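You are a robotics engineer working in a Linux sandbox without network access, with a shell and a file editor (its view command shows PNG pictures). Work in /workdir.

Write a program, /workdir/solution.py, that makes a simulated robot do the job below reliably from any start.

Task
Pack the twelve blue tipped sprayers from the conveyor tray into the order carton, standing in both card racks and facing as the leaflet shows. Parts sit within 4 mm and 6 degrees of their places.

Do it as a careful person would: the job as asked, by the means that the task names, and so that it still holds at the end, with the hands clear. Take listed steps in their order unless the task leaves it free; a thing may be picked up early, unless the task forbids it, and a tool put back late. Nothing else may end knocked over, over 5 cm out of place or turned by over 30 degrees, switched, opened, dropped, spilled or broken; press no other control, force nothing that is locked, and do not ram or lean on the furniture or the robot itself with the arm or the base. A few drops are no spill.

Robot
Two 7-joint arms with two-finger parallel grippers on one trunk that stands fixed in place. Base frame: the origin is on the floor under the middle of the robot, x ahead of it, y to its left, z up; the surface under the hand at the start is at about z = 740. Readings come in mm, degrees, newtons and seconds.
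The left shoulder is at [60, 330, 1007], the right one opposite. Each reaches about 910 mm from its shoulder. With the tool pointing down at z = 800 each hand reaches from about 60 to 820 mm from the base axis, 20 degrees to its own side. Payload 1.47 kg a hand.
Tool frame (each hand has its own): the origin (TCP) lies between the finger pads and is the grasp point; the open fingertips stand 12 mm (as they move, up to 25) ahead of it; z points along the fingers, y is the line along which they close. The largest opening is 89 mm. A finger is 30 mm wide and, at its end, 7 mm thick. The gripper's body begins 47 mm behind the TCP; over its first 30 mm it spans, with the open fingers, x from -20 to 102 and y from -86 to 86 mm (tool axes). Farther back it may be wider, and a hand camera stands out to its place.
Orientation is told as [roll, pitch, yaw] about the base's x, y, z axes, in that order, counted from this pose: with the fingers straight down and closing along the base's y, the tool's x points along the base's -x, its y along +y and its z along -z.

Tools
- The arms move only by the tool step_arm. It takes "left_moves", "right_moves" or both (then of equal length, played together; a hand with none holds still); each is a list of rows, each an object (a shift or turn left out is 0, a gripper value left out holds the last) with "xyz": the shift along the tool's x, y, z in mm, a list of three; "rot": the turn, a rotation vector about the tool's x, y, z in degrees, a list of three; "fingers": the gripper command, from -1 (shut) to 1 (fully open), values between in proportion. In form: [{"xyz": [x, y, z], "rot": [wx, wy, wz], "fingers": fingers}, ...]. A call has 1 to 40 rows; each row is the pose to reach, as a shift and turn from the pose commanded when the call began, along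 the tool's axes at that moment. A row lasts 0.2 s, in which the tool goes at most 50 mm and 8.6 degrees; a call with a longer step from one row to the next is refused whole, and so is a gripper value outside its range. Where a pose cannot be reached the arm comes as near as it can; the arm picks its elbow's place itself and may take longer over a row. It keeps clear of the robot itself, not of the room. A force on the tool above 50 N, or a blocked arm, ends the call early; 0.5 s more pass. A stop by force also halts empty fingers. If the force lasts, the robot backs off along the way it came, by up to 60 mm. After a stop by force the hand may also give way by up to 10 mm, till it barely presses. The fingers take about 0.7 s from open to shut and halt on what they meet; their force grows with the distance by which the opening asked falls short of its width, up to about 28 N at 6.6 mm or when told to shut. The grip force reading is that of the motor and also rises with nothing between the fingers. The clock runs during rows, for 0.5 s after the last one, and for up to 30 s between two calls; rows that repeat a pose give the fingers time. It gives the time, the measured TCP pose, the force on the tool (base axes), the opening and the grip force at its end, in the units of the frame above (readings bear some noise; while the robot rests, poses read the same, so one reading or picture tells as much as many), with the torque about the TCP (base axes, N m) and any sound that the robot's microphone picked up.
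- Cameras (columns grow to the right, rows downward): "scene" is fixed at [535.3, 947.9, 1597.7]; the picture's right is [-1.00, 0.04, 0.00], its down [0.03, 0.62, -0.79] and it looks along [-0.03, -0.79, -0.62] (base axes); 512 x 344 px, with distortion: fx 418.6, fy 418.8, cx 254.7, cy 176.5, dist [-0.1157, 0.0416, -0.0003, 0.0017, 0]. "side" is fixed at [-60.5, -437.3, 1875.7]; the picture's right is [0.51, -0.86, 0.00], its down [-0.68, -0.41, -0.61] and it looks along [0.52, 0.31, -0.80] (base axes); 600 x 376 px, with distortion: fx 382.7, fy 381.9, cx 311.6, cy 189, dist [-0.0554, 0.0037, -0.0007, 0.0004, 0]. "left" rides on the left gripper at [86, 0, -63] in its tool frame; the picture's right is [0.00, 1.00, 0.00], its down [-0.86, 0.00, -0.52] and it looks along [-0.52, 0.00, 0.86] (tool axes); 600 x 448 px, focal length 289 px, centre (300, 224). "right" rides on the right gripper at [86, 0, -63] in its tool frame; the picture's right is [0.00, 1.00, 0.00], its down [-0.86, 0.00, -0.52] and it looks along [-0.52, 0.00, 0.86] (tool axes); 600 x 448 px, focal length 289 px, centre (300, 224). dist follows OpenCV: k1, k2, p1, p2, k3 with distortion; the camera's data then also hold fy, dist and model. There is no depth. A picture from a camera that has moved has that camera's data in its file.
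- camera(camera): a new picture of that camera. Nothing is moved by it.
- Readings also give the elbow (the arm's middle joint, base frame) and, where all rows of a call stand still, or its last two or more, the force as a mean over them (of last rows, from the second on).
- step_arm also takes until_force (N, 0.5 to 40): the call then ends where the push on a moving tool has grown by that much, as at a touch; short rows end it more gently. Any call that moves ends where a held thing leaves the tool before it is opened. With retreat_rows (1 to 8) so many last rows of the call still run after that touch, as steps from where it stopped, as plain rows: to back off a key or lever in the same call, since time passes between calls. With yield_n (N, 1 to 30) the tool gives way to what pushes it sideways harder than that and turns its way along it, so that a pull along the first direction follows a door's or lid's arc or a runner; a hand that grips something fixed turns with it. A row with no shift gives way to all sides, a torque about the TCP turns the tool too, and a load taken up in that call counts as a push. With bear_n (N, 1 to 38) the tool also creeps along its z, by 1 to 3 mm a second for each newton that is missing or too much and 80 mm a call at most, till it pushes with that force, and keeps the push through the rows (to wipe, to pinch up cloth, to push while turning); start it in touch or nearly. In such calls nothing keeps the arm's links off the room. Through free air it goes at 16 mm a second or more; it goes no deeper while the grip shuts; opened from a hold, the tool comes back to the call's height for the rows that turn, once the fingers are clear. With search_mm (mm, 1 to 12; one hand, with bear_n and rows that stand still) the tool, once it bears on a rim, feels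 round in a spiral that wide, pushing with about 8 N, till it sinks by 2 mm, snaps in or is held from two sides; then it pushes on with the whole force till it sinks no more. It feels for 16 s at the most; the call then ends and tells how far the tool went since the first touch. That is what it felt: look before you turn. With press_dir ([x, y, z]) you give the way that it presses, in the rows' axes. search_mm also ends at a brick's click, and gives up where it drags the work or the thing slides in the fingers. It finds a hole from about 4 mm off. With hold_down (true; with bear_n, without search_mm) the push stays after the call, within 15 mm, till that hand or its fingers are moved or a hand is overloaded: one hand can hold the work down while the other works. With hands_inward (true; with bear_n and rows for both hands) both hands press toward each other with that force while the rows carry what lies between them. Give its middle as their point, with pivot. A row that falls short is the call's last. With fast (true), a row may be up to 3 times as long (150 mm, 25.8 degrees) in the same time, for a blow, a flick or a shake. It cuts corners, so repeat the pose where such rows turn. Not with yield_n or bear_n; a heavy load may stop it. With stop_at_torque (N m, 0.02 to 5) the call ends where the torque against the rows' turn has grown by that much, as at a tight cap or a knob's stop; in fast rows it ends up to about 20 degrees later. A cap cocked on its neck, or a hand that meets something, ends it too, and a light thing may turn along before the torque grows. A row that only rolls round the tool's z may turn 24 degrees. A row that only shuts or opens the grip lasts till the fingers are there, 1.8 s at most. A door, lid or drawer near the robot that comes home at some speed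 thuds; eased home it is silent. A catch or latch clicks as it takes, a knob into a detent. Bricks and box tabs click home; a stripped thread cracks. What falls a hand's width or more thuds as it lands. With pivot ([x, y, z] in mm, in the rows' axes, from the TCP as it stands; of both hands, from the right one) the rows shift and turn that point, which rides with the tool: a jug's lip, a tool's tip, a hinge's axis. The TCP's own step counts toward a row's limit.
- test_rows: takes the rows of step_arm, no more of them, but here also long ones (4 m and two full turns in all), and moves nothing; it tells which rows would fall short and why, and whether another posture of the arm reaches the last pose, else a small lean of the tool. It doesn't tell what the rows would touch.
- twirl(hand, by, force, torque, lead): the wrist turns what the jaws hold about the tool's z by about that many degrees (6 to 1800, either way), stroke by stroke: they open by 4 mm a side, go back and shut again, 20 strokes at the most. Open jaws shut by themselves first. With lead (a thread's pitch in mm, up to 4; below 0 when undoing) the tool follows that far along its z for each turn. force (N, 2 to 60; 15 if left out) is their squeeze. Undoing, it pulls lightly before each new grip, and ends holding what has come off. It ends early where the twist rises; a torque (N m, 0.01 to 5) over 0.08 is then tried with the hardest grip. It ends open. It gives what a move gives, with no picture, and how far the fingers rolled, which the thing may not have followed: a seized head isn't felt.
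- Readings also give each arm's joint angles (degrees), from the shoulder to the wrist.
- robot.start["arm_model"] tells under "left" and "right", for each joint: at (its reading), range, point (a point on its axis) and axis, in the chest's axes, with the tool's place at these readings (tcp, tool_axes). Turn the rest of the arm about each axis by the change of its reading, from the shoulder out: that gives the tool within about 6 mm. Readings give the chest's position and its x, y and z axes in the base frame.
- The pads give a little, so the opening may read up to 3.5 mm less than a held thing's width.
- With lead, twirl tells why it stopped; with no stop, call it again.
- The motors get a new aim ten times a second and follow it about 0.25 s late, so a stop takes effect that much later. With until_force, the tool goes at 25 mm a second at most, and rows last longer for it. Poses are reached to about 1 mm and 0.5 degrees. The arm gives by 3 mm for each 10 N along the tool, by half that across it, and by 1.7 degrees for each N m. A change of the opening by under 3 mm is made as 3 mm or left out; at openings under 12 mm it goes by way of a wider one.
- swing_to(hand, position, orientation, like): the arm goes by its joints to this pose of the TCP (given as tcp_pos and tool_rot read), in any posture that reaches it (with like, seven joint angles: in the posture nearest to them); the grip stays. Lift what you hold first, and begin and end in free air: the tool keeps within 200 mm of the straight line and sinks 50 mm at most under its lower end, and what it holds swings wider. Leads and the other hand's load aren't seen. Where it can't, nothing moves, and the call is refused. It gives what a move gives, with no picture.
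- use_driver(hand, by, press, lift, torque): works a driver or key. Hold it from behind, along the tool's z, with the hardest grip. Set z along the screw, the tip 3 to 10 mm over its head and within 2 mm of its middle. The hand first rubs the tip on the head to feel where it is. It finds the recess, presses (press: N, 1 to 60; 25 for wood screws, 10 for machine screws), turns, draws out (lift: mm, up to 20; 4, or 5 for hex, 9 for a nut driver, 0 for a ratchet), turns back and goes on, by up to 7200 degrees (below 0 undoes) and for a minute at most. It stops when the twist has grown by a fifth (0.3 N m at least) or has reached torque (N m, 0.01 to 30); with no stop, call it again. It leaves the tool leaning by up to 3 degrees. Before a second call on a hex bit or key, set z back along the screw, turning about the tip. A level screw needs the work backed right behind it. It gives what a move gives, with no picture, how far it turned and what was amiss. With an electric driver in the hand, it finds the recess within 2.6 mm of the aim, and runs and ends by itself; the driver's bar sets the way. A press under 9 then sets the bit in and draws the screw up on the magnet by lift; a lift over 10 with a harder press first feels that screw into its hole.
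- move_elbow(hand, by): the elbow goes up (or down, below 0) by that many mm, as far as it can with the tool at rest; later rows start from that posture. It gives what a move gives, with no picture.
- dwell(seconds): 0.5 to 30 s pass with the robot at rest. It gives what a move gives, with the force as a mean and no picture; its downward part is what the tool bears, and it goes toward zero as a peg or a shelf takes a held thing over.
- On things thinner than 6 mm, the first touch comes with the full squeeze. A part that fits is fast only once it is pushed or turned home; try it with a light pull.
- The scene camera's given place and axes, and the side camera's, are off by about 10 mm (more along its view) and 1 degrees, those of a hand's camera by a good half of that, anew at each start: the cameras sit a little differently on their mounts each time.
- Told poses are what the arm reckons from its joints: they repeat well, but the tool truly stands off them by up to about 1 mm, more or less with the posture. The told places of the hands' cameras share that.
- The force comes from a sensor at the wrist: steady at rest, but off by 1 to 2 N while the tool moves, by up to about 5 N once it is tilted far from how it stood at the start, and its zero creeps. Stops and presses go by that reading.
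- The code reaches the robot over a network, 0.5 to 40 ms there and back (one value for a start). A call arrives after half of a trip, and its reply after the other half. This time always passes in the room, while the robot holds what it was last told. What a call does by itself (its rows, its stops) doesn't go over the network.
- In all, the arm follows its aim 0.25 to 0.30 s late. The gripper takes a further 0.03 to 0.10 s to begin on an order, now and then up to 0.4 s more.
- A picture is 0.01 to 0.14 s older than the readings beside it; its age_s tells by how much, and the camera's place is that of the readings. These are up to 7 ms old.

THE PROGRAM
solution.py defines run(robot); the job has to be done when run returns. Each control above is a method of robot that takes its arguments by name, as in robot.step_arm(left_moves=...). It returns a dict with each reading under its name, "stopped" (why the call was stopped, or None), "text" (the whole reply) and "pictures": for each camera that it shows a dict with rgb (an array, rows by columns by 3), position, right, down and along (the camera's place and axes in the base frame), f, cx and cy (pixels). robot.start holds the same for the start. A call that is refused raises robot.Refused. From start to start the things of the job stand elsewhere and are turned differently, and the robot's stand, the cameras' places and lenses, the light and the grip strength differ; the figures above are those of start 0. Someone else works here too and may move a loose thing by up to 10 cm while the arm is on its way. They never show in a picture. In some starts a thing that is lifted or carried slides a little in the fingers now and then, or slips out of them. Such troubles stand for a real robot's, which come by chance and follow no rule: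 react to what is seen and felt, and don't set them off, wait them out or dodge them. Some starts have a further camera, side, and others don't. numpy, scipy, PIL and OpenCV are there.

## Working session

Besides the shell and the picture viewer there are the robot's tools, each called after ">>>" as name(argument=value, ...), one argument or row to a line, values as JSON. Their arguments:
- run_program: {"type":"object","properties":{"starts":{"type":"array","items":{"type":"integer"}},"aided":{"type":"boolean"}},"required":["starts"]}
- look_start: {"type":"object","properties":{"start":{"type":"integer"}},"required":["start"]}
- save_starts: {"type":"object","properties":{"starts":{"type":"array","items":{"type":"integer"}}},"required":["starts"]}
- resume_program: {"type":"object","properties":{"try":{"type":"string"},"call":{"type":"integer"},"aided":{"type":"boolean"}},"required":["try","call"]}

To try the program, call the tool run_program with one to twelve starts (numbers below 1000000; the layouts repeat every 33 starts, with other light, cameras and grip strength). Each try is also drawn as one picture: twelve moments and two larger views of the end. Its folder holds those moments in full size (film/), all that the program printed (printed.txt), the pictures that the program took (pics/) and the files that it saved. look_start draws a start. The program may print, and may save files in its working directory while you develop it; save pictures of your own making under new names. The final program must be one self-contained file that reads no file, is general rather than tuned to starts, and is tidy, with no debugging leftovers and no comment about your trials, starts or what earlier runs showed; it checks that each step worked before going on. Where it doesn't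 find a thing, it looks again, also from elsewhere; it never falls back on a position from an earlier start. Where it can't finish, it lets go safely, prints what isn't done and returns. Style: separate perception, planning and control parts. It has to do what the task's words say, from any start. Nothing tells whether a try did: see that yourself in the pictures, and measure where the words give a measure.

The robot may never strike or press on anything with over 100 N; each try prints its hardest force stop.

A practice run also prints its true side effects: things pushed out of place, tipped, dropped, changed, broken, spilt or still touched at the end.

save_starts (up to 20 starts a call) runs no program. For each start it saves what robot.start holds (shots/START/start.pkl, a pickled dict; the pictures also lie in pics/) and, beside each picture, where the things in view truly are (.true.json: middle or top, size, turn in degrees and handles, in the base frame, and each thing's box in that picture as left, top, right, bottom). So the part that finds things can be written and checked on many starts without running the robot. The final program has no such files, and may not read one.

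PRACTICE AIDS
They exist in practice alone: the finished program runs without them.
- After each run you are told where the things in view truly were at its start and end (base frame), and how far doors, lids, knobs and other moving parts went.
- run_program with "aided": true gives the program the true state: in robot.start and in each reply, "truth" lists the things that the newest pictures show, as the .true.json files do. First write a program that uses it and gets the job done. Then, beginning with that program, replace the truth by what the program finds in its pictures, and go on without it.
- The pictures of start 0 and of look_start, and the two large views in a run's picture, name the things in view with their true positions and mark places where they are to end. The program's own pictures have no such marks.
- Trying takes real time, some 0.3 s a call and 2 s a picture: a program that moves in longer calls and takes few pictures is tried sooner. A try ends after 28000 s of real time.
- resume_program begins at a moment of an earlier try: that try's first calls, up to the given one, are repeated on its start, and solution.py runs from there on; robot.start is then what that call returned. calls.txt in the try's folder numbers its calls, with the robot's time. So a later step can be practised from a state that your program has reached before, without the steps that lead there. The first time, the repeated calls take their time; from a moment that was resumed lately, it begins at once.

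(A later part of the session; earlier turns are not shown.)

>>> run_program(
  starts=[3,4,5,6,7,8,9,10],
  aided=true,
)

```text
start 3: the program ran to its end; ended at 520 s after 351 calls; force stops 0; side effects: none; picture: runs/010_start3/film.png
truly, at the start (base frame, mm): card rack middle [624.0, -288.0, 809.0], turned -98.0 degrees; blue tipped short sprayer middle [464.0, 289.0, 850.0], turned -94.0 degrees; blue tipped short sprayer middle [520.0, 289.0, 850.0], turned -87.0 degrees; blue tipped short sprayer middle [630.0, 289.0, 850.0], turned -91.0 degrees; blue tipped short sprayer middle [684.0, 289.0, 850.0], turned -93.0 degrees; blue tipped short sprayer middle [520.0, 202.0, 850.0], turned -88.0 degrees; blue tipped short sprayer middle [575.0, 202.0, 850.0], turned -90.0 degrees; card rack middle [582.0, -582.0, 809.0], turned 133.0 degrees; blue tipped short sprayer middle [630.0, 202.0, 850.0], turned -92.0 degrees; blue tipped short sprayer middle [684.0, 202.0, 850.0], turned -94.0 degrees; blue tipped short sprayer middle [465.0, 115.0, 850.0], turned -87.0 degrees; blue tipped short sprayer middle [520.0, 115.0, 850.0], turned -89.0 degrees; blue tipped short sprayer middle [575.0, 115.0, 850.0], turned -91.0 degrees; blue tipped short sprayer middle [686.0, 115.0, 850.0], turned -86.0 degrees; order carton near flap middle [412.0, -100.0, 837.0], turned to 172.0 degrees (shut -90.0, open 172.0); order carton right flap middle [585.0, -210.0, 842.0], turned to 172.0 degrees (shut -90.0, open 172.0)
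truly, at the end (base frame, mm): card rack middle [584.0, -50.0, 815.0], turned -90.0 degrees; blue tipped short sprayer middle [714.0, -145.0, 820.0], turned 90.0 degrees; blue tipped short sprayer middle [617.0, -51.0, 816.0], turned 91.0 degrees; blue tipped short sprayer middle [500.0, -147.0, 816.0], turned -90.0 degrees; blue tipped short sprayer middle [454.0, -50.0, 816.0], turned -90.0 degrees; blue tipped short sprayer middle [665.0, -147.0, 816.0], turned 90.0 degrees; blue tipped short sprayer middle [551.0, -147.0, 816.0], turned -90.0 degrees; card rack middle [584.0, -148.0, 815.0], turned 90.0 degrees; blue tipped short sprayer middle [550.0, -50.0, 816.0], turned -90.0 degrees; blue tipped short sprayer middle [452.0, -149.0, 816.0], turned -91.0 degrees; blue tipped short sprayer middle [714.0, -50.0, 816.0], turned 90.0 degrees; blue tipped short sprayer middle [666.0, -50.0, 816.0], turned 90.0 degrees; blue tipped short sprayer middle [617.0, -149.0, 816.0], turned 90.0 degrees; blue tipped short sprayer middle [502.0, -50.0, 816.0], turned -90.0 degrees; red tipped short sprayer middle [575.0, 289.0, 850.0], turned -89.0 degrees; green tipped short sprayer middle [465.0, 202.0, 850.0], turned -86.0 degrees
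truly, parts that move: order carton near flap turns from -90 (shut) to 172 (open) degrees: 172 at the start, 172 to 172.1 on the way, 172.1 at the end; order carton right flap turns from -90 (shut) to 172 (open) degrees: 172 at the start, 172 to 172.1 on the way, 172.1 at the end; order carton left flap turns from -90 (shut) to 172 (open) degrees: 172 at the start, 172 to 172.1 on the way, 172.1 at the end; order carton far flap turns from -90 (shut) to 172 (open) degrees: 172 at the start, 172 to 172.1 on the way, 172.1 at the end

start 4: the program ran to its end; ended at 513 s after 345 calls; force stops 0; side effects: none; picture: runs/010_start4/film.png
truly, at the start (base frame, mm): card rack middle [627.0, -285.0, 809.0], turned -73.0 degrees; blue tipped short sprayer middle [463.0, 342.0, 850.0], turned -94.0 degrees; blue tipped short sprayer middle [519.0, 343.0, 850.0], turned -87.0 degrees; blue tipped short sprayer middle [629.0, 344.0, 850.0], turned -91.0 degrees; blue tipped short sprayer middle [684.0, 344.0, 850.0], turned -93.0 degrees; blue tipped short sprayer middle [520.0, 256.0, 850.0], turned -88.0 degrees; blue tipped short sprayer middle [575.0, 256.0, 850.0], turned -90.0 degrees; card rack middle [663.0, -487.0, 809.0], turned 98.0 degrees; blue tipped short sprayer middle [629.0, 257.0, 850.0], turned -92.0 degrees; blue tipped short sprayer middle [684.0, 257.0, 850.0], turned -94.0 degrees; blue tipped short sprayer middle [466.0, 168.0, 850.0], turned -87.0 degrees; blue tipped short sprayer middle [520.0, 169.0, 850.0], turned -89.0 degrees; blue tipped short sprayer middle [575.0, 169.0, 850.0], turned -91.0 degrees; blue tipped short sprayer middle [686.0, 170.0, 850.0], turned -86.0 degrees; order carton near flap middle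 [412.0, -50.0, 837.0], turned to 172.0 degrees (shut -90.0, open 172.0); order carton right flap middle [585.0, -160.0, 842.0], turned to 172.0 degrees (shut -90.0, open 172.0)
truly, at the end (base frame, mm): card rack middle [583.0, 0.0, 815.0], turned -90.0 degrees; blue tipped short sprayer middle [713.0, -97.0, 816.0], turned 90.0 degrees; blue tipped short sprayer middle [618.0, 1.0, 816.0], turned 90.0 degrees; blue tipped short sprayer middle [501.0, -98.0, 816.0], turned -91.0 degrees; blue tipped short sprayer middle [453.0, 0.0, 816.0], turned -90.0 degrees; blue tipped short sprayer middle [665.0, -97.0, 816.0], turned 90.0 degrees; blue tipped short sprayer middle [549.0, -97.0, 816.0], turned -90.0 degrees; card rack middle [583.0, -97.0, 815.0], turned 90.0 degrees; blue tipped short sprayer middle [549.0, -1.0, 816.0], turned -90.0 degrees; blue tipped short sprayer middle [451.0, -96.0, 816.0], turned -92.0 degrees; blue tipped short sprayer middle [713.0, 1.0, 816.0], turned 89.0 degrees; blue tipped short sprayer middle [665.0, -1.0, 816.0], turned 90.0 degrees; blue tipped short sprayer middle [616.0, -97.0, 816.0], turned 90.0 degrees; blue tipped short sprayer middle [500.0, 0.0, 816.0], turned -91.0 degrees; red tipped short sprayer middle [574.0, 343.0, 850.0], turned -89.0 degrees; green tipped short sprayer middle [465.0, 255.0, 850.0], turned -86.0 degrees
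truly, parts that move: order carton near flap turns from -90 (shut) to 172 (open) degrees: 172 at the start, 172 to 172.1 on the way, 172.1 at the end; order carton right flap turns from -90 (shut) to 172 (open) degrees: 172 at the start, 172 to 172.1 on the way, 172.1 at the end; order carton left flap turns from -90 (shut) to 172 (open) degrees: 172 at the start, 172 to 172.1 on the way, 172.1 at the end; order carton far flap turns from -90 (shut) to 172 (open) degrees: 172 at the start, 172 to 172 on the way, 172 at the end

start 5: the program ran to its end; ended at 527 s after 351 calls; force stops 0; side effects: none; picture: runs/010_start5/film.png
truly, at the start (base frame, mm): card rack middle [609.0, -454.0, 809.0], turned -75.0 degrees; blue tipped short sprayer middle [464.0, 189.0, 850.0], turned -94.0 degrees; blue tipped short sprayer middle [520.0, 189.0, 850.0], turned -87.0 degrees; blue tipped short sprayer middle [630.0, 189.0, 850.0], turned -91.0 degrees; blue tipped short sprayer middle [685.0, 189.0, 850.0], turned -93.0 degrees; blue tipped short sprayer middle [520.0, 102.0, 850.0], turned -88.0 degrees; blue tipped short sprayer middle [575.0, 102.0, 850.0], turned -90.0 degrees; card rack middle [571.0, -648.0, 809.0], turned 99.0 degrees; blue tipped short sprayer middle [630.0, 102.0, 850.0], turned -92.0 degrees; blue tipped short sprayer middle [684.0, 102.0, 850.0], turned -94.0 degrees; blue tipped short sprayer middle [465.0, 15.0, 850.0], turned -87.0 degrees; blue tipped short sprayer middle [520.0, 15.0, 850.0], turned -89.0 degrees; blue tipped short sprayer middle [575.0, 15.0, 850.0], turned -91.0 degrees; blue tipped short sprayer middle [686.0, 15.0, 850.0], turned -86.0 degrees; green tipped short sprayer middle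 [466.0, 102.0, 850.0], turned -86.0 degrees; order carton near flap middle [412.0, -200.0, 837.0], turned to 172.0 degrees (shut -90.0, open 172.0)
truly, at the end (base frame, mm): card rack middle [585.0, -151.0, 815.0], turned -90.0 degrees; blue tipped short sprayer middle [713.0, -250.0, 816.0], turned 91.0 degrees; blue tipped short sprayer middle [620.0, -151.0, 816.0], turned 89.0 degrees; blue tipped short sprayer middle [500.0, -249.0, 816.0], turned -90.0 degrees; blue tipped short sprayer middle [454.0, -151.0, 816.0], turned -90.0 degrees; blue tipped short sprayer middle [664.0, -250.0, 816.0], turned 90.0 degrees; blue tipped short sprayer middle [550.0, -249.0, 816.0], turned -90.0 degrees; card rack middle [583.0, -249.0, 815.0], turned 90.0 degrees; blue tipped short sprayer middle [552.0, -150.0, 816.0], turned -90.0 degrees; blue tipped short sprayer middle [453.0, -248.0, 816.0], turned -90.0 degrees; blue tipped short sprayer middle [715.0, -152.0, 816.0], turned 90.0 degrees; blue tipped short sprayer middle [668.0, -151.0, 816.0], turned 90.0 degrees; blue tipped short sprayer middle [617.0, -250.0, 816.0], turned 90.0 degrees; blue tipped short sprayer middle [502.0, -151.0, 816.0], turned -90.0 degrees; order carton right flap middle [584.0, -309.0, 842.0], turned to 172.1 degrees (shut -90.0, open 172.0); red tipped short sprayer middle [575.0, 189.0, 850.0], turned -89.0 degrees
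truly, parts that move: order carton near flap turns from -90 (shut) to 172 (open) degrees: 172 at the start, 172 to 172.1 on the way, 172.1 at the end; order carton right flap turns from -90 (shut) to 172 (open) degrees: 172 at the start, 172 to 172.1 on the way, 172.1 at the end; order carton left flap turns from -90 (shut) to 172 (open) degrees: 172 at the start, 172 to 172.1 on the way, 172.1 at the end; order carton far flap turns from -90 (shut) to 172 (open) degrees: 172 at the start, 172 to 172 on the way, 172 at the end

start 6: the program ran to its end; ended at 286 s after 197 calls; force stops 0; side effects: feed sprayer is still touched; picture: runs/010_start6/film.png
truly, at the start (base frame, mm): card rack middle [566.0, -381.0, 809.0], turned -84.0 degrees; blue tipped short sprayer middle [467.0, 236.0, 850.0], turned -94.0 degrees; blue tipped short sprayer middle [523.0, 236.0, 850.0], turned -87.0 degrees; blue tipped short sprayer middle [632.0, 237.0, 850.0], turned -91.0 degrees; blue tipped short sprayer middle [687.0, 237.0, 850.0], turned -93.0 degrees; blue tipped short sprayer middle [523.0, 149.0, 850.0], turned -88.0 degrees; blue tipped short sprayer middle [578.0, 149.0, 850.0], turned -90.0 degrees; card rack middle [586.0, -619.0, 809.0], turned -98.0 degrees; blue tipped short sprayer middle [632.0, 150.0, 850.0], turned -92.0 degrees; blue tipped short sprayer middle [687.0, 150.0, 850.0], turned -94.0 degrees; blue tipped short sprayer middle [468.0, 62.0, 850.0], turned -87.0 degrees; blue tipped short sprayer middle [523.0, 62.0, 850.0], turned -89.0 degrees; blue tipped short sprayer middle [578.0, 62.0, 850.0], turned -91.0 degrees; blue tipped short sprayer middle [688.0, 63.0, 850.0], turned -86.0 degrees; order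 carton near flap middle [412.0, -200.0, 837.0], turned to 172.0 degrees (shut -90.0, open 172.0); order carton left flap middle [585.0, -90.0, 842.0], turned to 172.0 degrees (shut -90.0, open 172.0)
truly, at the end (base frame, mm): card rack middle [584.0, -152.0, 815.0], turned -90.0 degrees; blue tipped short sprayer middle [714.0, -151.0, 816.0], turned 95.0 degrees; blue tipped short sprayer middle [523.0, 236.0, 850.0], turned -87.0 degrees; blue tipped short sprayer middle [632.0, 237.0, 850.0], turned -91.0 degrees; blue tipped short sprayer middle [687.0, 237.0, 850.0], turned -93.0 degrees; blue tipped short sprayer middle [669.0, -259.0, 889.0], turned 90.0 degrees; blue tipped short sprayer middle [578.0, 149.0, 850.0], turned -90.0 degrees; card rack middle [588.0, -249.0, 815.0], turned -90.0 degrees; blue tipped short sprayer middle [632.0, 150.0, 850.0], turned -92.0 degrees; blue tipped short sprayer middle [687.0, 150.0, 850.0], turned -94.0 degrees; blue tipped short sprayer middle [719.0, -250.0, 816.0], turned 90.0 degrees; blue tipped short sprayer middle [666.0, -151.0, 822.0], turned 88.0 degrees; blue tipped short sprayer middle [578.0, 62.0, 850.0], turned -91.0 degrees; blue tipped short sprayer middle [688.0, 63.0, 850.0], turned -86.0 degrees; order carton right flap middle [586.0, -309.0, 842.0], turned to 172.4 degrees (shut -90.0, open 172.0); order carton far flap middle [759.0, -200.0, 837.0], turned to 172.2 degrees (shut -90.0, open 172.0)
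truly, parts that move: order carton near flap turns from -90 (shut) to 172 (open) degrees: 172 at the start, 172 to 172 on the way, 172 at the end; order carton left flap turns from -90 (shut) to 172 (open) degrees: 172 at the start, 172 to 172 on the way, 172 at the end; order carton right flap turns from -90 (shut) to 172 (open) degrees: 172.1 at the start, 172.1 to 172.4 on the way, 172.4 at the end; order carton far flap turns from -90 (shut) to 172 (open) degrees: 172 at the start, 172 to 172.2 on the way, 172.2 at the end

start 7: the program ran to its end; ended at 507 s after 349 calls; force stops 0; side effects: none; picture: runs/010_start7/film.png
truly, at the start (base frame, mm): card rack middle [611.0, -185.0, 809.0], turned -90.0 degrees; blue tipped short sprayer middle [414.0, 389.0, 850.0], turned -94.0 degrees; blue tipped short sprayer middle [470.0, 389.0, 850.0], turned -87.0 degrees; blue tipped short sprayer middle [580.0, 389.0, 850.0], turned -91.0 degrees; blue tipped short sprayer middle [634.0, 389.0, 850.0], turned -93.0 degrees; blue tipped short sprayer middle [470.0, 302.0, 850.0], turned -88.0 degrees; blue tipped short sprayer middle [525.0, 302.0, 850.0], turned -90.0 degrees; card rack middle [523.0, -405.0, 809.0], turned -83.0 degrees; blue tipped short sprayer middle [580.0, 302.0, 850.0], turned -92.0 degrees; blue tipped short sprayer middle [634.0, 302.0, 850.0], turned -94.0 degrees; blue tipped short sprayer middle [415.0, 215.0, 850.0], turned -87.0 degrees; blue tipped short sprayer middle [470.0, 215.0, 850.0], turned -89.0 degrees; blue tipped short sprayer middle [525.0, 215.0, 850.0], turned -91.0 degrees; blue tipped short sprayer middle [635.0, 215.0, 850.0], turned -86.0 degrees; green tipped short sprayer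 middle [415.0, 302.0, 850.0], turned -86.0 degrees; order carton near flap middle [362.0, 0.0, 837.0], turned to 172.0 degrees (shut -90.0, open 172.0)
truly, at the end (base frame, mm): card rack middle [535.0, 49.0, 815.0], turned -90.0 degrees; blue tipped short sprayer middle [666.0, -47.0, 820.0], turned 90.0 degrees; blue tipped short sprayer middle [569.0, 49.0, 816.0], turned 90.0 degrees; blue tipped short sprayer middle [453.0, -49.0, 816.0], turned -90.0 degrees; blue tipped short sprayer middle [405.0, 50.0, 816.0], turned -90.0 degrees; blue tipped short sprayer middle [617.0, -50.0, 816.0], turned 90.0 degrees; blue tipped short sprayer middle [502.0, -50.0, 816.0], turned -89.0 degrees; card rack middle [535.0, -49.0, 815.0], turned -90.0 degrees; blue tipped short sprayer middle [502.0, 49.0, 816.0], turned -90.0 degrees; blue tipped short sprayer middle [404.0, -49.0, 816.0], turned -90.0 degrees; blue tipped short sprayer middle [666.0, 49.0, 816.0], turned 90.0 degrees; blue tipped short sprayer middle [617.0, 49.0, 816.0], turned 90.0 degrees; blue tipped short sprayer middle [568.0, -49.0, 816.0], turned 90.0 degrees; blue tipped short sprayer middle [452.0, 49.0, 816.0], turned -90.0 degrees; red tipped short sprayer middle [525.0, 389.0, 850.0], turned -89.0 degrees; green tipped short sprayer middle [415.0, 302.0, 850.0], turned -86.0 degrees
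truly, parts that move: order carton near flap turns from -90 (shut) to 172 (open) degrees: 172 at the start, 172 to 172.1 on the way, 172.1 at the end; order carton right flap turns from -90 (shut) to 172 (open) degrees: 172 at the start, 172 to 172.1 on the way, 172.1 at the end; order carton far flap turns from -90 (shut) to 172 (open) degrees: 172 at the start, 172 to 172 on the way, 172 at the end; order carton left flap turns from -90 (shut) to 172 (open) degrees: 172 at the start, 172 to 172.1 on the way, 172.1 at the end

start 8: the program ran to its end; ended at 518 s after 345 calls; force stops 0; side effects: none; picture: runs/010_start8/film.png
truly, at the start (base frame, mm): card rack middle [560.0, -394.0, 809.0], turned -87.0 degrees; blue tipped short sprayer middle [464.0, 239.0, 850.0], turned -94.0 degrees; blue tipped short sprayer middle [520.0, 239.0, 850.0], turned -87.0 degrees; blue tipped short sprayer middle [630.0, 239.0, 850.0], turned -91.0 degrees; blue tipped short sprayer middle [684.0, 239.0, 850.0], turned -93.0 degrees; blue tipped short sprayer middle [520.0, 152.0, 850.0], turned -88.0 degrees; blue tipped short sprayer middle [575.0, 152.0, 850.0], turned -90.0 degrees; card rack middle [542.0, -554.0, 809.0], turned 86.0 degrees; blue tipped short sprayer middle [630.0, 152.0, 850.0], turned -92.0 degrees; blue tipped short sprayer middle [684.0, 152.0, 850.0], turned -94.0 degrees; blue tipped short sprayer middle [465.0, 65.0, 850.0], turned -87.0 degrees; blue tipped short sprayer middle [520.0, 65.0, 850.0], turned -89.0 degrees; blue tipped short sprayer middle [575.0, 65.0, 850.0], turned -91.0 degrees; blue tipped short sprayer middle [686.0, 65.0, 850.0], turned -86.0 degrees; order carton near flap middle [412.0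, -150.0, 837.0], turned to 172.0 degrees (shut -90.0, open 172.0); order carton right flap middle [585.0, -260.0, 842.0], turned to 172.0 degrees (shut -90.0, open 172.0)
truly, at the end (base frame, mm): card rack middle [585.0, -100.0, 815.0], turned -90.0 degrees; blue tipped short sprayer middle [714.0, -197.0, 816.0], turned 90.0 degrees; blue tipped short sprayer middle [617.0, -99.0, 816.0], turned 90.0 degrees; blue tipped short sprayer middle [501.0, -197.0, 816.0], turned -91.0 degrees; blue tipped short sprayer middle [455.0, -101.0, 816.0], turned -90.0 degrees; blue tipped short sprayer middle [665.0, -197.0, 816.0], turned 90.0 degrees; blue tipped short sprayer middle [550.0, -198.0, 816.0], turned -90.0 degrees; card rack middle [584.0, -197.0, 815.0], turned 90.0 degrees; blue tipped short sprayer middle [550.0, -100.0, 816.0], turned -90.0 degrees; blue tipped short sprayer middle [451.0, -198.0, 816.0], turned -92.0 degrees; blue tipped short sprayer middle [714.0, -100.0, 816.0], turned 90.0 degrees; blue tipped short sprayer middle [666.0, -101.0, 816.0], turned 89.0 degrees; blue tipped short sprayer middle [617.0, -198.0, 816.0], turned 89.0 degrees; blue tipped short sprayer middle [502.0, -100.0, 816.0], turned -90.0 degrees; red tipped short sprayer middle [575.0, 239.0, 850.0], turned -89.0 degrees; order carton right flap middle [584.0, -259.0, 842.0], turned to 172.1 degrees (shut -90.0, open 172.0)
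truly, parts that move: order carton near flap turns from -90 (shut) to 172 (open) degrees: 172 at the start, 172 to 172.1 on the way, 172.1 at the end; order carton right flap turns from -90 (shut) to 172 (open) degrees: 172 at the start, 172 to 172.1 on the way, 172.1 at the end; order carton left flap turns from -90 (shut) to 172 (open) degrees: 172 at the start, 172 to 172.1 on the way, 172.1 at the end; order carton far flap turns from -90 (shut) to 172 (open) degrees: 172 at the start, 172 to 172 on the way, 172 at the end

start 9: the program ran to its end; ended at 546 s after 365 calls; force stops 0; side effects: none; picture: runs/010_start9/film.png
truly, at the start (base frame, mm): card rack middle [684.0, -341.0, 809.0], turned -98.0 degrees; blue tipped short sprayer middle [564.0, 289.0, 850.0], turned -94.0 degrees; blue tipped short sprayer middle [620.0, 289.0, 850.0], turned -87.0 degrees; blue tipped short sprayer middle [730.0, 289.0, 850.0], turned -91.0 degrees; blue tipped short sprayer middle [784.0, 289.0, 850.0], turned -93.0 degrees; blue tipped short sprayer middle [620.0, 202.0, 850.0], turned -88.0 degrees; blue tipped short sprayer middle [675.0, 202.0, 850.0], turned -90.0 degrees; card rack middle [723.0, -520.0, 809.0], turned 91.0 degrees; blue tipped short sprayer middle [730.0, 202.0, 850.0], turned -92.0 degrees; blue tipped short sprayer middle [784.0, 202.0, 850.0], turned -94.0 degrees; blue tipped short sprayer middle [565.0, 115.0, 850.0], turned -87.0 degrees; blue tipped short sprayer middle [620.0, 115.0, 850.0], turned -89.0 degrees; blue tipped short sprayer middle [675.0, 115.0, 850.0], turned -91.0 degrees; blue tipped short sprayer middle [786.0, 115.0, 850.0], turned -86.0 degrees; green tipped short sprayer middle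 [565.0, 202.0, 850.0], turned -86.0 degrees; order carton near flap middle [512.0, -100.0, 837.0], turned to 172.0 degrees (shut -90.0, open 172.0)
truly, at the end (base frame, mm): card rack middle [684.0, -51.0, 815.0], turned -90.0 degrees; blue tipped short sprayer middle [814.0, -150.0, 816.0], turned 85.0 degrees; blue tipped short sprayer middle [718.0, -52.0, 816.0], turned 90.0 degrees; blue tipped short sprayer middle [601.0, -148.0, 816.0], turned -90.0 degrees; blue tipped short sprayer middle [554.0, -52.0, 816.0], turned -91.0 degrees; blue tipped short sprayer middle [765.0, -148.0, 816.0], turned 90.0 degrees; blue tipped short sprayer middle [650.0, -148.0, 816.0], turned -90.0 degrees; card rack middle [683.0, -148.0, 815.0], turned 90.0 degrees; blue tipped short sprayer middle [651.0, -52.0, 816.0], turned -90.0 degrees; blue tipped short sprayer middle [553.0, -149.0, 816.0], turned -90.0 degrees; blue tipped short sprayer middle [816.0, -52.0, 816.0], turned 88.0 degrees; blue tipped short sprayer middle [768.0, -52.0, 816.0], turned 85.0 degrees; blue tipped short sprayer middle [716.0, -149.0, 816.0], turned 90.0 degrees; blue tipped short sprayer middle [602.0, -52.0, 816.0], turned -90.0 degrees; green tipped short sprayer middle [565.0, 202.0, 850.0], turned -86.0 degrees; red tipped short sprayer middle [675.0, 289.0, 850.0], turned -89.0 degrees
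truly, parts that move: order carton near flap turns from -90 (shut) to 172 (open) degrees: 172 at the start, 172 to 172.1 on the way, 172.1 at the end; order carton right flap turns from -90 (shut) to 172 (open) degrees: 172 at the start, 172 to 172.1 on the way, 172.1 at the end; order carton left flap turns from -90 (shut) to 172 (open) degrees: 172 at the start, 172 to 172.1 on the way, 172.1 at the end; order carton far flap turns from -90 (shut) to 172 (open) degrees: 172 at the start, 172 to 172 on the way, 172 at the end

start 10: the program ran to its end; ended at 539 s after 354 calls; force stops 0; side effects: none; picture: runs/010_start10/film.png
truly, at the start (base frame, mm): card rack middle [683.0, -261.0, 809.0], turned 87.0 degrees; blue tipped short sprayer middle [564.0, 339.0, 850.0], turned -94.0 degrees; blue tipped short sprayer middle [620.0, 339.0, 850.0], turned -87.0 degrees; blue tipped short sprayer middle [730.0, 339.0, 850.0], turned -91.0 degrees; blue tipped short sprayer middle [785.0, 339.0, 850.0], turned -93.0 degrees; blue tipped short sprayer middle [620.0, 252.0, 850.0], turned -88.0 degrees; blue tipped short sprayer middle [675.0, 252.0, 850.0], turned -90.0 degrees; card rack middle [691.0, -424.0, 809.0], turned 94.0 degrees; blue tipped short sprayer middle [730.0, 252.0, 850.0], turned -92.0 degrees; blue tipped short sprayer middle [784.0, 252.0, 850.0], turned -94.0 degrees; blue tipped short sprayer middle [565.0, 165.0, 850.0], turned -87.0 degrees; blue tipped short sprayer middle [620.0, 165.0, 850.0], turned -89.0 degrees; blue tipped short sprayer middle [675.0, 165.0, 850.0], turned -91.0 degrees; blue tipped short sprayer middle [786.0, 165.0, 850.0], turned -86.0 degrees; order carton near flap middle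 [512.0, -50.0, 837.0], turned to 172.0 degrees (shut -90.0, open 172.0); green tipped short sprayer middle [566.0, 252.0, 850.0], turned -86.0 degrees
truly, at the end (base frame, mm): card rack middle [684.0, -1.0, 815.0], turned 90.0 degrees; blue tipped short sprayer middle [815.0, -99.0, 816.0], turned 88.0 degrees; blue tipped short sprayer middle [718.0, -1.0, 816.0], turned 90.0 degrees; blue tipped short sprayer middle [602.0, -98.0, 816.0], turned -90.0 degrees; blue tipped short sprayer middle [553.0, -3.0, 820.0], turned -90.0 degrees; blue tipped short sprayer middle [767.0, -99.0, 816.0], turned 86.0 degrees; blue tipped short sprayer middle [650.0, -97.0, 816.0], turned -90.0 degrees; card rack middle [684.0, -98.0, 815.0], turned 90.0 degrees; blue tipped short sprayer middle [651.0, 0.0, 816.0], turned -90.0 degrees; blue tipped short sprayer middle [553.0, -98.0, 816.0], turned -90.0 degrees; blue tipped short sprayer middle [815.0, -2.0, 816.0], turned 89.0 degrees; blue tipped short sprayer middle [767.0, -2.0, 816.0], turned 86.0 degrees; blue tipped short sprayer middle [718.0, -99.0, 816.0], turned 90.0 degrees; blue tipped short sprayer middle [602.0, -1.0, 816.0], turned -90.0 degrees; green tipped short sprayer middle [567.0, 252.0, 850.0], turned -86.0 degrees; red tipped short sprayer middle [677.0, 339.0, 850.0], turned -89.0 degrees
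truly, parts that move: order carton near flap turns from -90 (shut) to 172 (open) degrees: 172 at the start, 172 to 172.1 on the way, 172.1 at the end; order carton right flap turns from -90 (shut) to 172 (open) degrees: 172 at the start, 172 to 172.1 on the way, 172.1 at the end; order carton left flap turns from -90 (shut) to 172 (open) degrees: 172 at the start, 172 to 172.1 on the way, 172.1 at the end; order carton far flap turns from -90 (shut) to 172 (open) degrees: 172 at the start, 172 to 172 on the way, 172 at the end
```

```bash
cd /workdir; for s in 3 4 5 6 7 8 9 10; do echo == $s; grep -E "EVENT" runs/010_start$s/log.txt | cut -c7-170; grep PLACED runs/010_start$s/log.txt | awk '{printf "%s|", $0}' | sed 's/PLACED lx //g; s/\.0//g; s/\. / /g; s/  */ /g'; echo; done
```

```text
== 3
SLIDE spray left out t 82.3 dt 1.3 world [-0.  1. -4.] rel [-13.  -0.  61.] tilt 2 yaw -87.0
SLIDE spray left over t 136.9 dt 5.4 world [-3. -1. -8.] rel [-17.   0.  64.] tilt 4 yaw 1.0
SLIDE spray left up t 484.3 dt 2.3 world [-0.  1. -6.] rel [-15.   0.  63.] tilt 2 yaw -94.0
0 [0 1 0.] 0 0|0 [-0 1 0.] 91 0|0 [2 1 0.] 0 0|0 [-0 3 4.] 90 8|0 [0 1 0.] 0 0|0 [0 1 0.] 90 0|0 [0 0 0.] 0 0|0 [0 1 0.] 90 0|0 [0 0 0.] 0 0|0 [-2 0 0.] 91 0|0 [-0 0 0.] 0 0|0 [-1 -1 0.] 90 0|0 [2 1 0.] -90 0|0 [-0 0 0.] -90 0|0 [-1 0 0.] -90 0|0 [0 1 0.] -90 0|0 [-2 -1 0.] -92 0|0 [-1 1 0.] -90 0|
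== 4
0 [-2 0 0.] 0 0|0 [-0 1 0.] 89 0|0 [0 2 0.] 0 0|0 [1 1 0.] 90 0|0 [-2 0 0.] 0 0|0 [-1 0 0.] 90 0|0 [0 0 0.] 0 0|0 [0 1 0.] 90 0|0 [-2 0 0.] 0 0|0 [-0 1 0.] 90 0|0 [-0 0 0.] 0 0|0 [-2 0 0.] 90 0|0 [1 1 0.] -90 0|0 [1 0 0.] -90 0|0 [0 0 0.] -90 0|0 [-1 1 0.] -90 0|0 [-3 2 0.] -92 0|0 [-1 1 0.] -90 0|
== 5
SLIDE spray left over t 234.4 dt 5.3 world [-2. -0. -4.] rel [-15.  -0.  62.] tilt 2 yaw 0.0
SLIDE spray left hover t 287.8 dt 6.7 world [-1. -0. -5.] rel [-14.   0.  62.] tilt 2 yaw 0.0
SLIDE spray left over t 465.5 dt 4.7 world [-0.  1. -4.] rel [-14.  -0.  62.] tilt 2 yaw -90.0
SLIDE spray left hover t 466.9 dt 6.1 world [ 0.  0. -3.] rel [-16.  -0.  65.] tilt 3 yaw -90.0
SLIDE spray left up t 487.4 dt 2.6 world [-0.  3. -7.] rel [-17.   0.  64.] tilt 3 yaw -94.0
0 [-0 0 0.] 0 0|0 [ 1 -2 0.] 90 0|0 [-0 0 0.] 0 0|0 [ 1 -1 0.] 91 0|0 [-2 0 0.] 0 0|0 [-1 0 0.] 90 0|0 [ 0 -1 0.] 0 0|0 [-1 -1 0.] 90 0|0 [-0 1 0.] 0 0|0 [-0 -1 0.] 90 0|0 [0 1 0.] 0 0|0 [-1 -1 0.] 89 0|0 [1 0 0.] -90 0|0 [1 1 0.] -90 0|0 [-1 0 0.] -90 0|0 [-1 0 0.] -90 0|0 [-0 2 0.] -91 0|0 [-1 1 0.] -90 0|
== 6
PROBE 5
SLIDE spray left over t 239.6 dt 5.3 world [-3.  0. -6.] rel [-16.   0.  62.] tilt 2 yaw 1.0
MOVED spray [ 502.5 -143.   816. ] {'name': 'blue tipped short sprayer', 'centre': [508.0, -142.0, 825.0], 'size': [76.0, 31.0, 125.0], 'yaw': 2.0, 'tilt': 24, 'foo
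MISS
0 [-2 0 0.] 0 0|0 [ 1 -1 0.] 90 0|0 [-2 0 0.] 0 0|0 [-0 -2 0.] 90 0|0 [-2 0 0.] 1 0|0 [-1 -1 0.] 91 0|0 [-2 1 9.] 2 24|
== 7
MOVED rack 1 523.0 -405.0 7.0 [533.0, -468.0, 809.0] -86.0
0 [2 1 0.] 0 0|0 [1 0 0.] 90 0|0 [2 1 0.] 0 0|0 [-0 3 4.] 90 8|0 [2 1 0.] 0 0|0 [0 1 0.] 90 0|0 [0 2 0.] 0 0|0 [-1 0 0.] 90 0|0 [2 1 0.] 0 0|0 [-0 0 0.] 90 0|0 [-0 1 0.] 0 0|0 [-2 0 0.] 91 0|0 [ 3 -1 0.] -89 0|0 [2 0 0.] -90 0|0 [1 0 0.] -90 0|0 [1 0 0.] -90 0|0 [-0 0 0.] -90 0|0 [1 1 0.] -90 0|
== 8
0 [0 0 0.] 0 0|0 [-0 0 0.] 90 0|0 [0 0 0.] 0 0|0 [-0 2 0.] 90 0|0 [2 1 0.] 0 0|0 [-1 0 0.] 89 0|0 [-0 1 0.] 0 0|0 [0 1 0.] 90 0|0 [0 1 0.] 0 0|0 [-1 1 0.] 90 0|0 [-0 -1 0.] 0 0|0 [-1 -1 0.] 89 0|0 [2 1 0.] -90 0|0 [-0 0 0.] -91 0|0 [0 1 0.] -90 0|0 [0 0 0.] -90 0|0 [-1 1 0.] -92 0|0 [1 0 0.] -90 0|
== 9
SLIDE spray left over t 132.8 dt 5.4 world [-1.  1. -5.] rel [-14.  -1.  63.] tilt 3 yaw 0.0
SLIDE spray right over t 217.4 dt 5.5 world [ 1.  0. -4.] rel [-12.  -1.  62.] tilt 5 yaw 90.0
SLIDE spray right out t 317.6 dt 1.4 world [-2.  0. -6.] rel [-14.  -1.  63.] tilt 3 yaw 0.0
SLIDE spray left hover t 347.6 dt 6.9 world [-2. -0. -5.] rel [-13.  -1.  62.] tilt 2 yaw 0.0
SLIDE spray right over t 373.3 dt 5.5 world [ 0. -0. -5.] rel [-14.  -0.  63.] tilt 3 yaw 90.0
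SLIDE spray left up t 423.5 dt 2.4 world [-0.  1. -3.] rel [-13.  -1.  61.] tilt 2 yaw -92.0
SLIDE spray left over t 502.9 dt 5.8 world [ 1.  2. -5.] rel [-15.  -1.  66.] tilt 1 yaw -90.0
PROBE -5
0 [-2 1 0.] 0 0|14 [-0 0 0.] 89 0|0 [-2 0 0.] 0 0|10 [-0 -1 0.] 85 0|0 [0 1 0.] 0 0|5 [0 0 0.] 85 0|0 [0 0 0.] 0 0|3 [-1 1 0.] 90 0|0 [0 1 0.] 0 0|0 [-1 0 0.] 90 0|0 [-0 1 0.] 0 0|0 [-2 -1 0.] 90 0|0 [1 0 0.] -90 0|0 [ 1 -1 0.] -90 0|0 [0 0 0.] -90 0|0 [ 0 -1 0.] -90 0|0 [-0 -1 0.] -90 0|0 [-0 0 0.] -91 0|
== 10
MOVED rack 1 691.0 -424.0 4.0 [668.0, -369.0, 809.0] 95.0
PROBE -5
0 [-2 -1 0.] 0 0|17 [-0 -1 0.] 89 0|0 [-2 -1 0.] 0 0|12 [ 1 -1 0.] 88 0|0 [-0 0 0.] 0 0|7 [ 0 -1 0.] 86 0|0 [-2 0 0.] 0 0|4 [ 1 -1 0.] 86 0|0 [-0 0 0.] 0 0|0 [-1 -1 0.] 90 0|0 [-0 0 0.] 0 0|0 [-1 -1 0.] 90 0|0 [-0 0 0.] -90 0|0 [1 1 0.] -90 0|0 [0 0 0.] -90 0|0 [-1 -1 0.] -90 0|0 [-1 0 0.] -90 0|0 [-1 -2 4.] -90 8|
```

```bash
cd /workdir; f(){ grep -n -B$3 -m$4 "$2" runs/010_start$1/log.txt | tail -$(( $3 + 1 )) | sed 's/q \[[^]]*\]//; s/^[0-9]*.//; s/  */ /g' | cut -c1-170; echo; }; f 6 "PLACED.* 24" 12 1; f 3 "PLACED.* 8$" 10 1; f 10 "PLACED.* 8$" 12 1;  f 6 "PROBE" 8 1
```

```text
EVENT SLIDE spray left over t 239.6 dt 5.3 world [-3. 0. -6.] rel [-16. 0. 62.] tilt 2 yaw 1.0
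HELD over spray t 239.6 rel [-16 0 62] tilt 2 op 27.9 [508.0, -143.0, 961.0]
l go [ 495.5 -143. 952. ] -> [496.9, -142.6, 951.4] F [-0.2, -0.1, 0.0] op 27.9 
HELD hover spray t 241.0 rel [-17 0 62] tilt 3 op 27.9 [508.0, -143.0, 888.0]
l go [ 499.3 -142.9 958.3] -> [500.5, -142.7, 957.3] F [-0.1, -0.2, -0.1] op 27.9 
l go [ 499.3 -142.9 925.3] -> [501.0, -142.1, 924.9] F [-0.3, 0.0, -0.1] op 27.9 
HELD tip spray t 243.9 rel [-17 1 63] tilt 3 op 27.9 [512.0, -143.0, 861.0]
l go [ 499.4 -142.4 881.8] -> [500.9, -142.5, 884.2] F [-0.2, -0.1, 0.6] op 27.9 stopped in row 5 (left hand): the force on the tool changed by as much as was asked; the 
HELD in spray t 246.5 rel [-17 0 62] tilt 3 op 27.9 [512.0, -143.0, 821.0]
l grip 36 -> [500.9, -142.5, 884.1] F [-0.3, 0.0, 0.1] op 35.9 
l go [ 482. -142.5 925. ] -> [481.3, -142.1, 924.6] F [-0.1, 0.0, 0.0] op 35.9 
l go [ 475.5 -143. 1025. ] -> [475.0, -143.2, 1024.3] F [0.2, 0.4, 0.0] op 35.9 
PLACED lx 0 [-2. 1. 9.] 2.0 24

HELD over spray t 165.6 rel [-9 0 60] tilt 0 op 28.0 [691.0, -145.0, 967.0]
r go [ 716. -163. 952.] -> [716.4, -162.9, 952.1] F [-1.0, -0.1, -0.5] op 28.0 
HELD hover spray t 166.9 rel [-9 1 60] tilt 0 op 28.0 [717.0, -146.0, 894.0]
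r go [ 716. -163. 919.] -> [716.3, -162.9, 919.2] F [-0.9, 0.0, -0.2] op 28.0 
HELD tip spray t 168.8 rel [-9 1 60] tilt 0 op 28.0 [717.0, -146.0, 861.0]
r go [ 716. -163. 875.] -> [716.4, -162.7, 878.8] F [-0.8, 0.1, 0.6] op 28.0 stopped in row 5 (right hand): the force on the tool changed by as much as was asked; the com
HELD in spray t 171.3 rel [-9 0 61] tilt 0 op 28.0 [716.0, -145.0, 820.0]
r grip 36 -> [714.8, -162.6, 878.1] F [-5.7, -1.1, 0.9] op 35.2 
r go [ 716.5 -181.6 919.6] -> [716.1, -181.4, 918.9] F [-1.3, -0.1, -0.5] op 36.0 
r go [ 670. -163. 1025.] -> [669.7, -164.0, 1023.6] F [-1.2, -0.5, -0.8] op 36.0 
PLACED lx 0 [-0. 3. 4.] 90.0 8

l go [554. 9. 919.] -> [553.6, 8.1, 941.1] F [-0.1, -0.5, 0.4] op 28.0 stopped in row 3 (left hand): the force on the tool changed by as much as was asked; the commanded 
HELD tip spray t 526.9 rel [-10 1 64] tilt 4 op 28.0 [553.0, -10.0, 879.0]
l go [553.6 8.1 949.1] -> [553.4, 9.1, 948.1] F [-0.3, -0.5, -0.2] op 28.0 
l go [554. 19. 952.] -> [553.8, 19.0, 951.5] F [-0.2, -0.6, 0.0] op 28.0 
l go [554. 19. 919.] -> [553.9, 19.7, 918.3] F [-0.4, -0.6, 0.1] op 28.0 
HELD tip spray t 530.5 rel [-10 1 64] tilt 4 op 28.0 [553.0, 2.0, 856.0]
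EVENT PROBE -5
l go [554. 14. 875.] -> [553.7, 14.8, 881.9] F [-0.1, -0.4, 0.6] op 28.0 stopped in row 5 (left hand): the force on the tool changed by as much as was asked; the commande
HELD in spray t 532.9 rel [-10 1 64] tilt 4 op 28.0 [553.0, -3.0, 820.0]
l grip 36 -> [555.8, 14.9, 882.2] F [4.2, -1.6, -0.8] op 34.8 
l go [553.6 33.9 922.7] -> [553.6, 34.4, 922.4] F [-0.3, -0.6, 0.1] op 36.0 
l go [ 534. 14. 1025.] -> [533.6, 14.2, 1024.7] F [-0.5, -0.4, -0.2] op 36.0 
PLACED lx 0 [-1. -2. 4.] -90.0 8

l go [ 495.5 -143. 952. ] -> [493.9, -142.7, 952.0] F [0.0, -0.1, -0.7] op 27.9 
HELD hover spray t 86.5 rel [-13 0 58] tilt 1 op 27.9 [506.0, -143.0, 894.0]
l go [ 495.5 -143. 919. ] -> [493.7, -143.4, 936.3] F [-0.2, 0.1, -0.1] op 27.9 stopped in row 3 (left hand): the force on the tool changed by as much as was asked; the c
HELD tip spray t 88.2 rel [-13 -1 58] tilt 1 op 27.9 [506.0, -143.0, 878.0]
l go [ 493.7 -143.4 944.3] -> [494.1, -143.5, 944.5] F [-0.1, 0.0, -0.6] op 27.9 
l go [ 500.5 -143. 952. ] -> [501.3, -142.9, 952.2] F [-0.1, 0.1, -0.6] op 27.9 
l go [ 500.5 -143. 919. ] -> [501.1, -142.4, 918.7] F [-0.1, 0.1, -0.4] op 27.9 
HELD tip spray t 91.8 rel [-12 -1 58] tilt 1 op 27.9 [514.0, -142.0, 861.0]
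EVENT PROBE 5
```

```bash
cd /workdir
cat mont.py; ls runs/010_start9/pics | grep png | tr '\n' ' ' | cut -c1-900; python - <<'E'
import json
for l in open('/workdir/runs/010_start9/pictruth.jsonl'):
    d=json.loads(l); print(d['n'],d['hand'][0],d['tag'],end='; ')
E
```

```text
import sys
from PIL import Image
def mont(files,out,cols,scale=1.0):
    ims=[Image.open(f).convert('RGB') for f in files]
    ims=[i.resize((int(i.width*scale),int(i.height*scale)),Image.LANCZOS) for i in ims]
    w=max(i.width for i in ims);h=max(i.height for i in ims)
    rows=(len(ims)+cols-1)//cols
    M=Image.new('RGB',(w*cols,h*rows))
    for k,i in enumerate(ims): M.paste(i,((k%cols)*w,(k//cols)*h))
    M.save(out)
if __name__=='__main__':
    mont(sys.argv[4:],sys.argv[1],int(sys.argv[2]),float(sys.argv[3]))
000_left.png 000_right.png 000_scene.png 000_side.png 003_right.png 006_right.png 009_right.png 016_right.png 022_right.png 033_right.png 037_right.png 044_right.png 051_right.png 059_right.png 064_left.png 067_left.png 072_left.png 078_left.png 088_right.png 093_right.png 109_left.png 114_left.png 120_left.png 131_right.png 135_right.png 151_left.png 155_left.png 169_right.png 173_right.png 179_right.png 189_left.png 193_left.png 207_right.png 211_right.png 225_left.png 229_left.png 243_right.png 247_right.png 252_right.png 262_left.png 266_left.png 272_left.png 281_right.png 286_right.png 291_right.png 301_left.png 305_left.png 318_left.png 322_left.png 327_left.png 337_left.png 341_left.png 354_left.png 358_left.png 371_left.png 375_left.png 381_left.png 390_left.png 394_left.png 
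1 r survey; 2 r racks; 3 r rack; 4 r rackgrip; 5 r rackover; 6 r racks; 7 r rack; 8 r rackgrip; 9 r rackover; 10 r in; 11 l tray; 12 l pre; 13 l grip; 14 l hover; 15 r pre; 16 r grip; 17 l pre; 18 l grip; 19 l hover; 20 r pre; 21 r grip; 22 l pre; 23 l grip; 24 r pre; 25 r grip; 26 r hover; 27 l pre; 28 l grip; 29 r pre; 30 r grip; 31 l pre; 32 l grip; 33 r pre; 34 r grip; 35 r hover; 36 l pre; 37 l grip; 38 l hover; 39 r pre; 40 r grip; 41 r hover; 42 l pre; 43 l grip; 44 l pre; 45 l grip; 46 l hover; 47 l pre; 48 l grip; 49 l pre; 50 l grip; 51 l pre; 52 l grip; 53 l hover; 54 l pre; 55 l grip; 
```

```bash
cd /workdir; p=runs/010_start9/pics; python mont.py /tmp/m.png 3 1 $p/114_left.png $p/120_left.png $p/247_right.png $p/252_right.png $p/375_left.png $p/381_left.png
```

```text
(no output)
```

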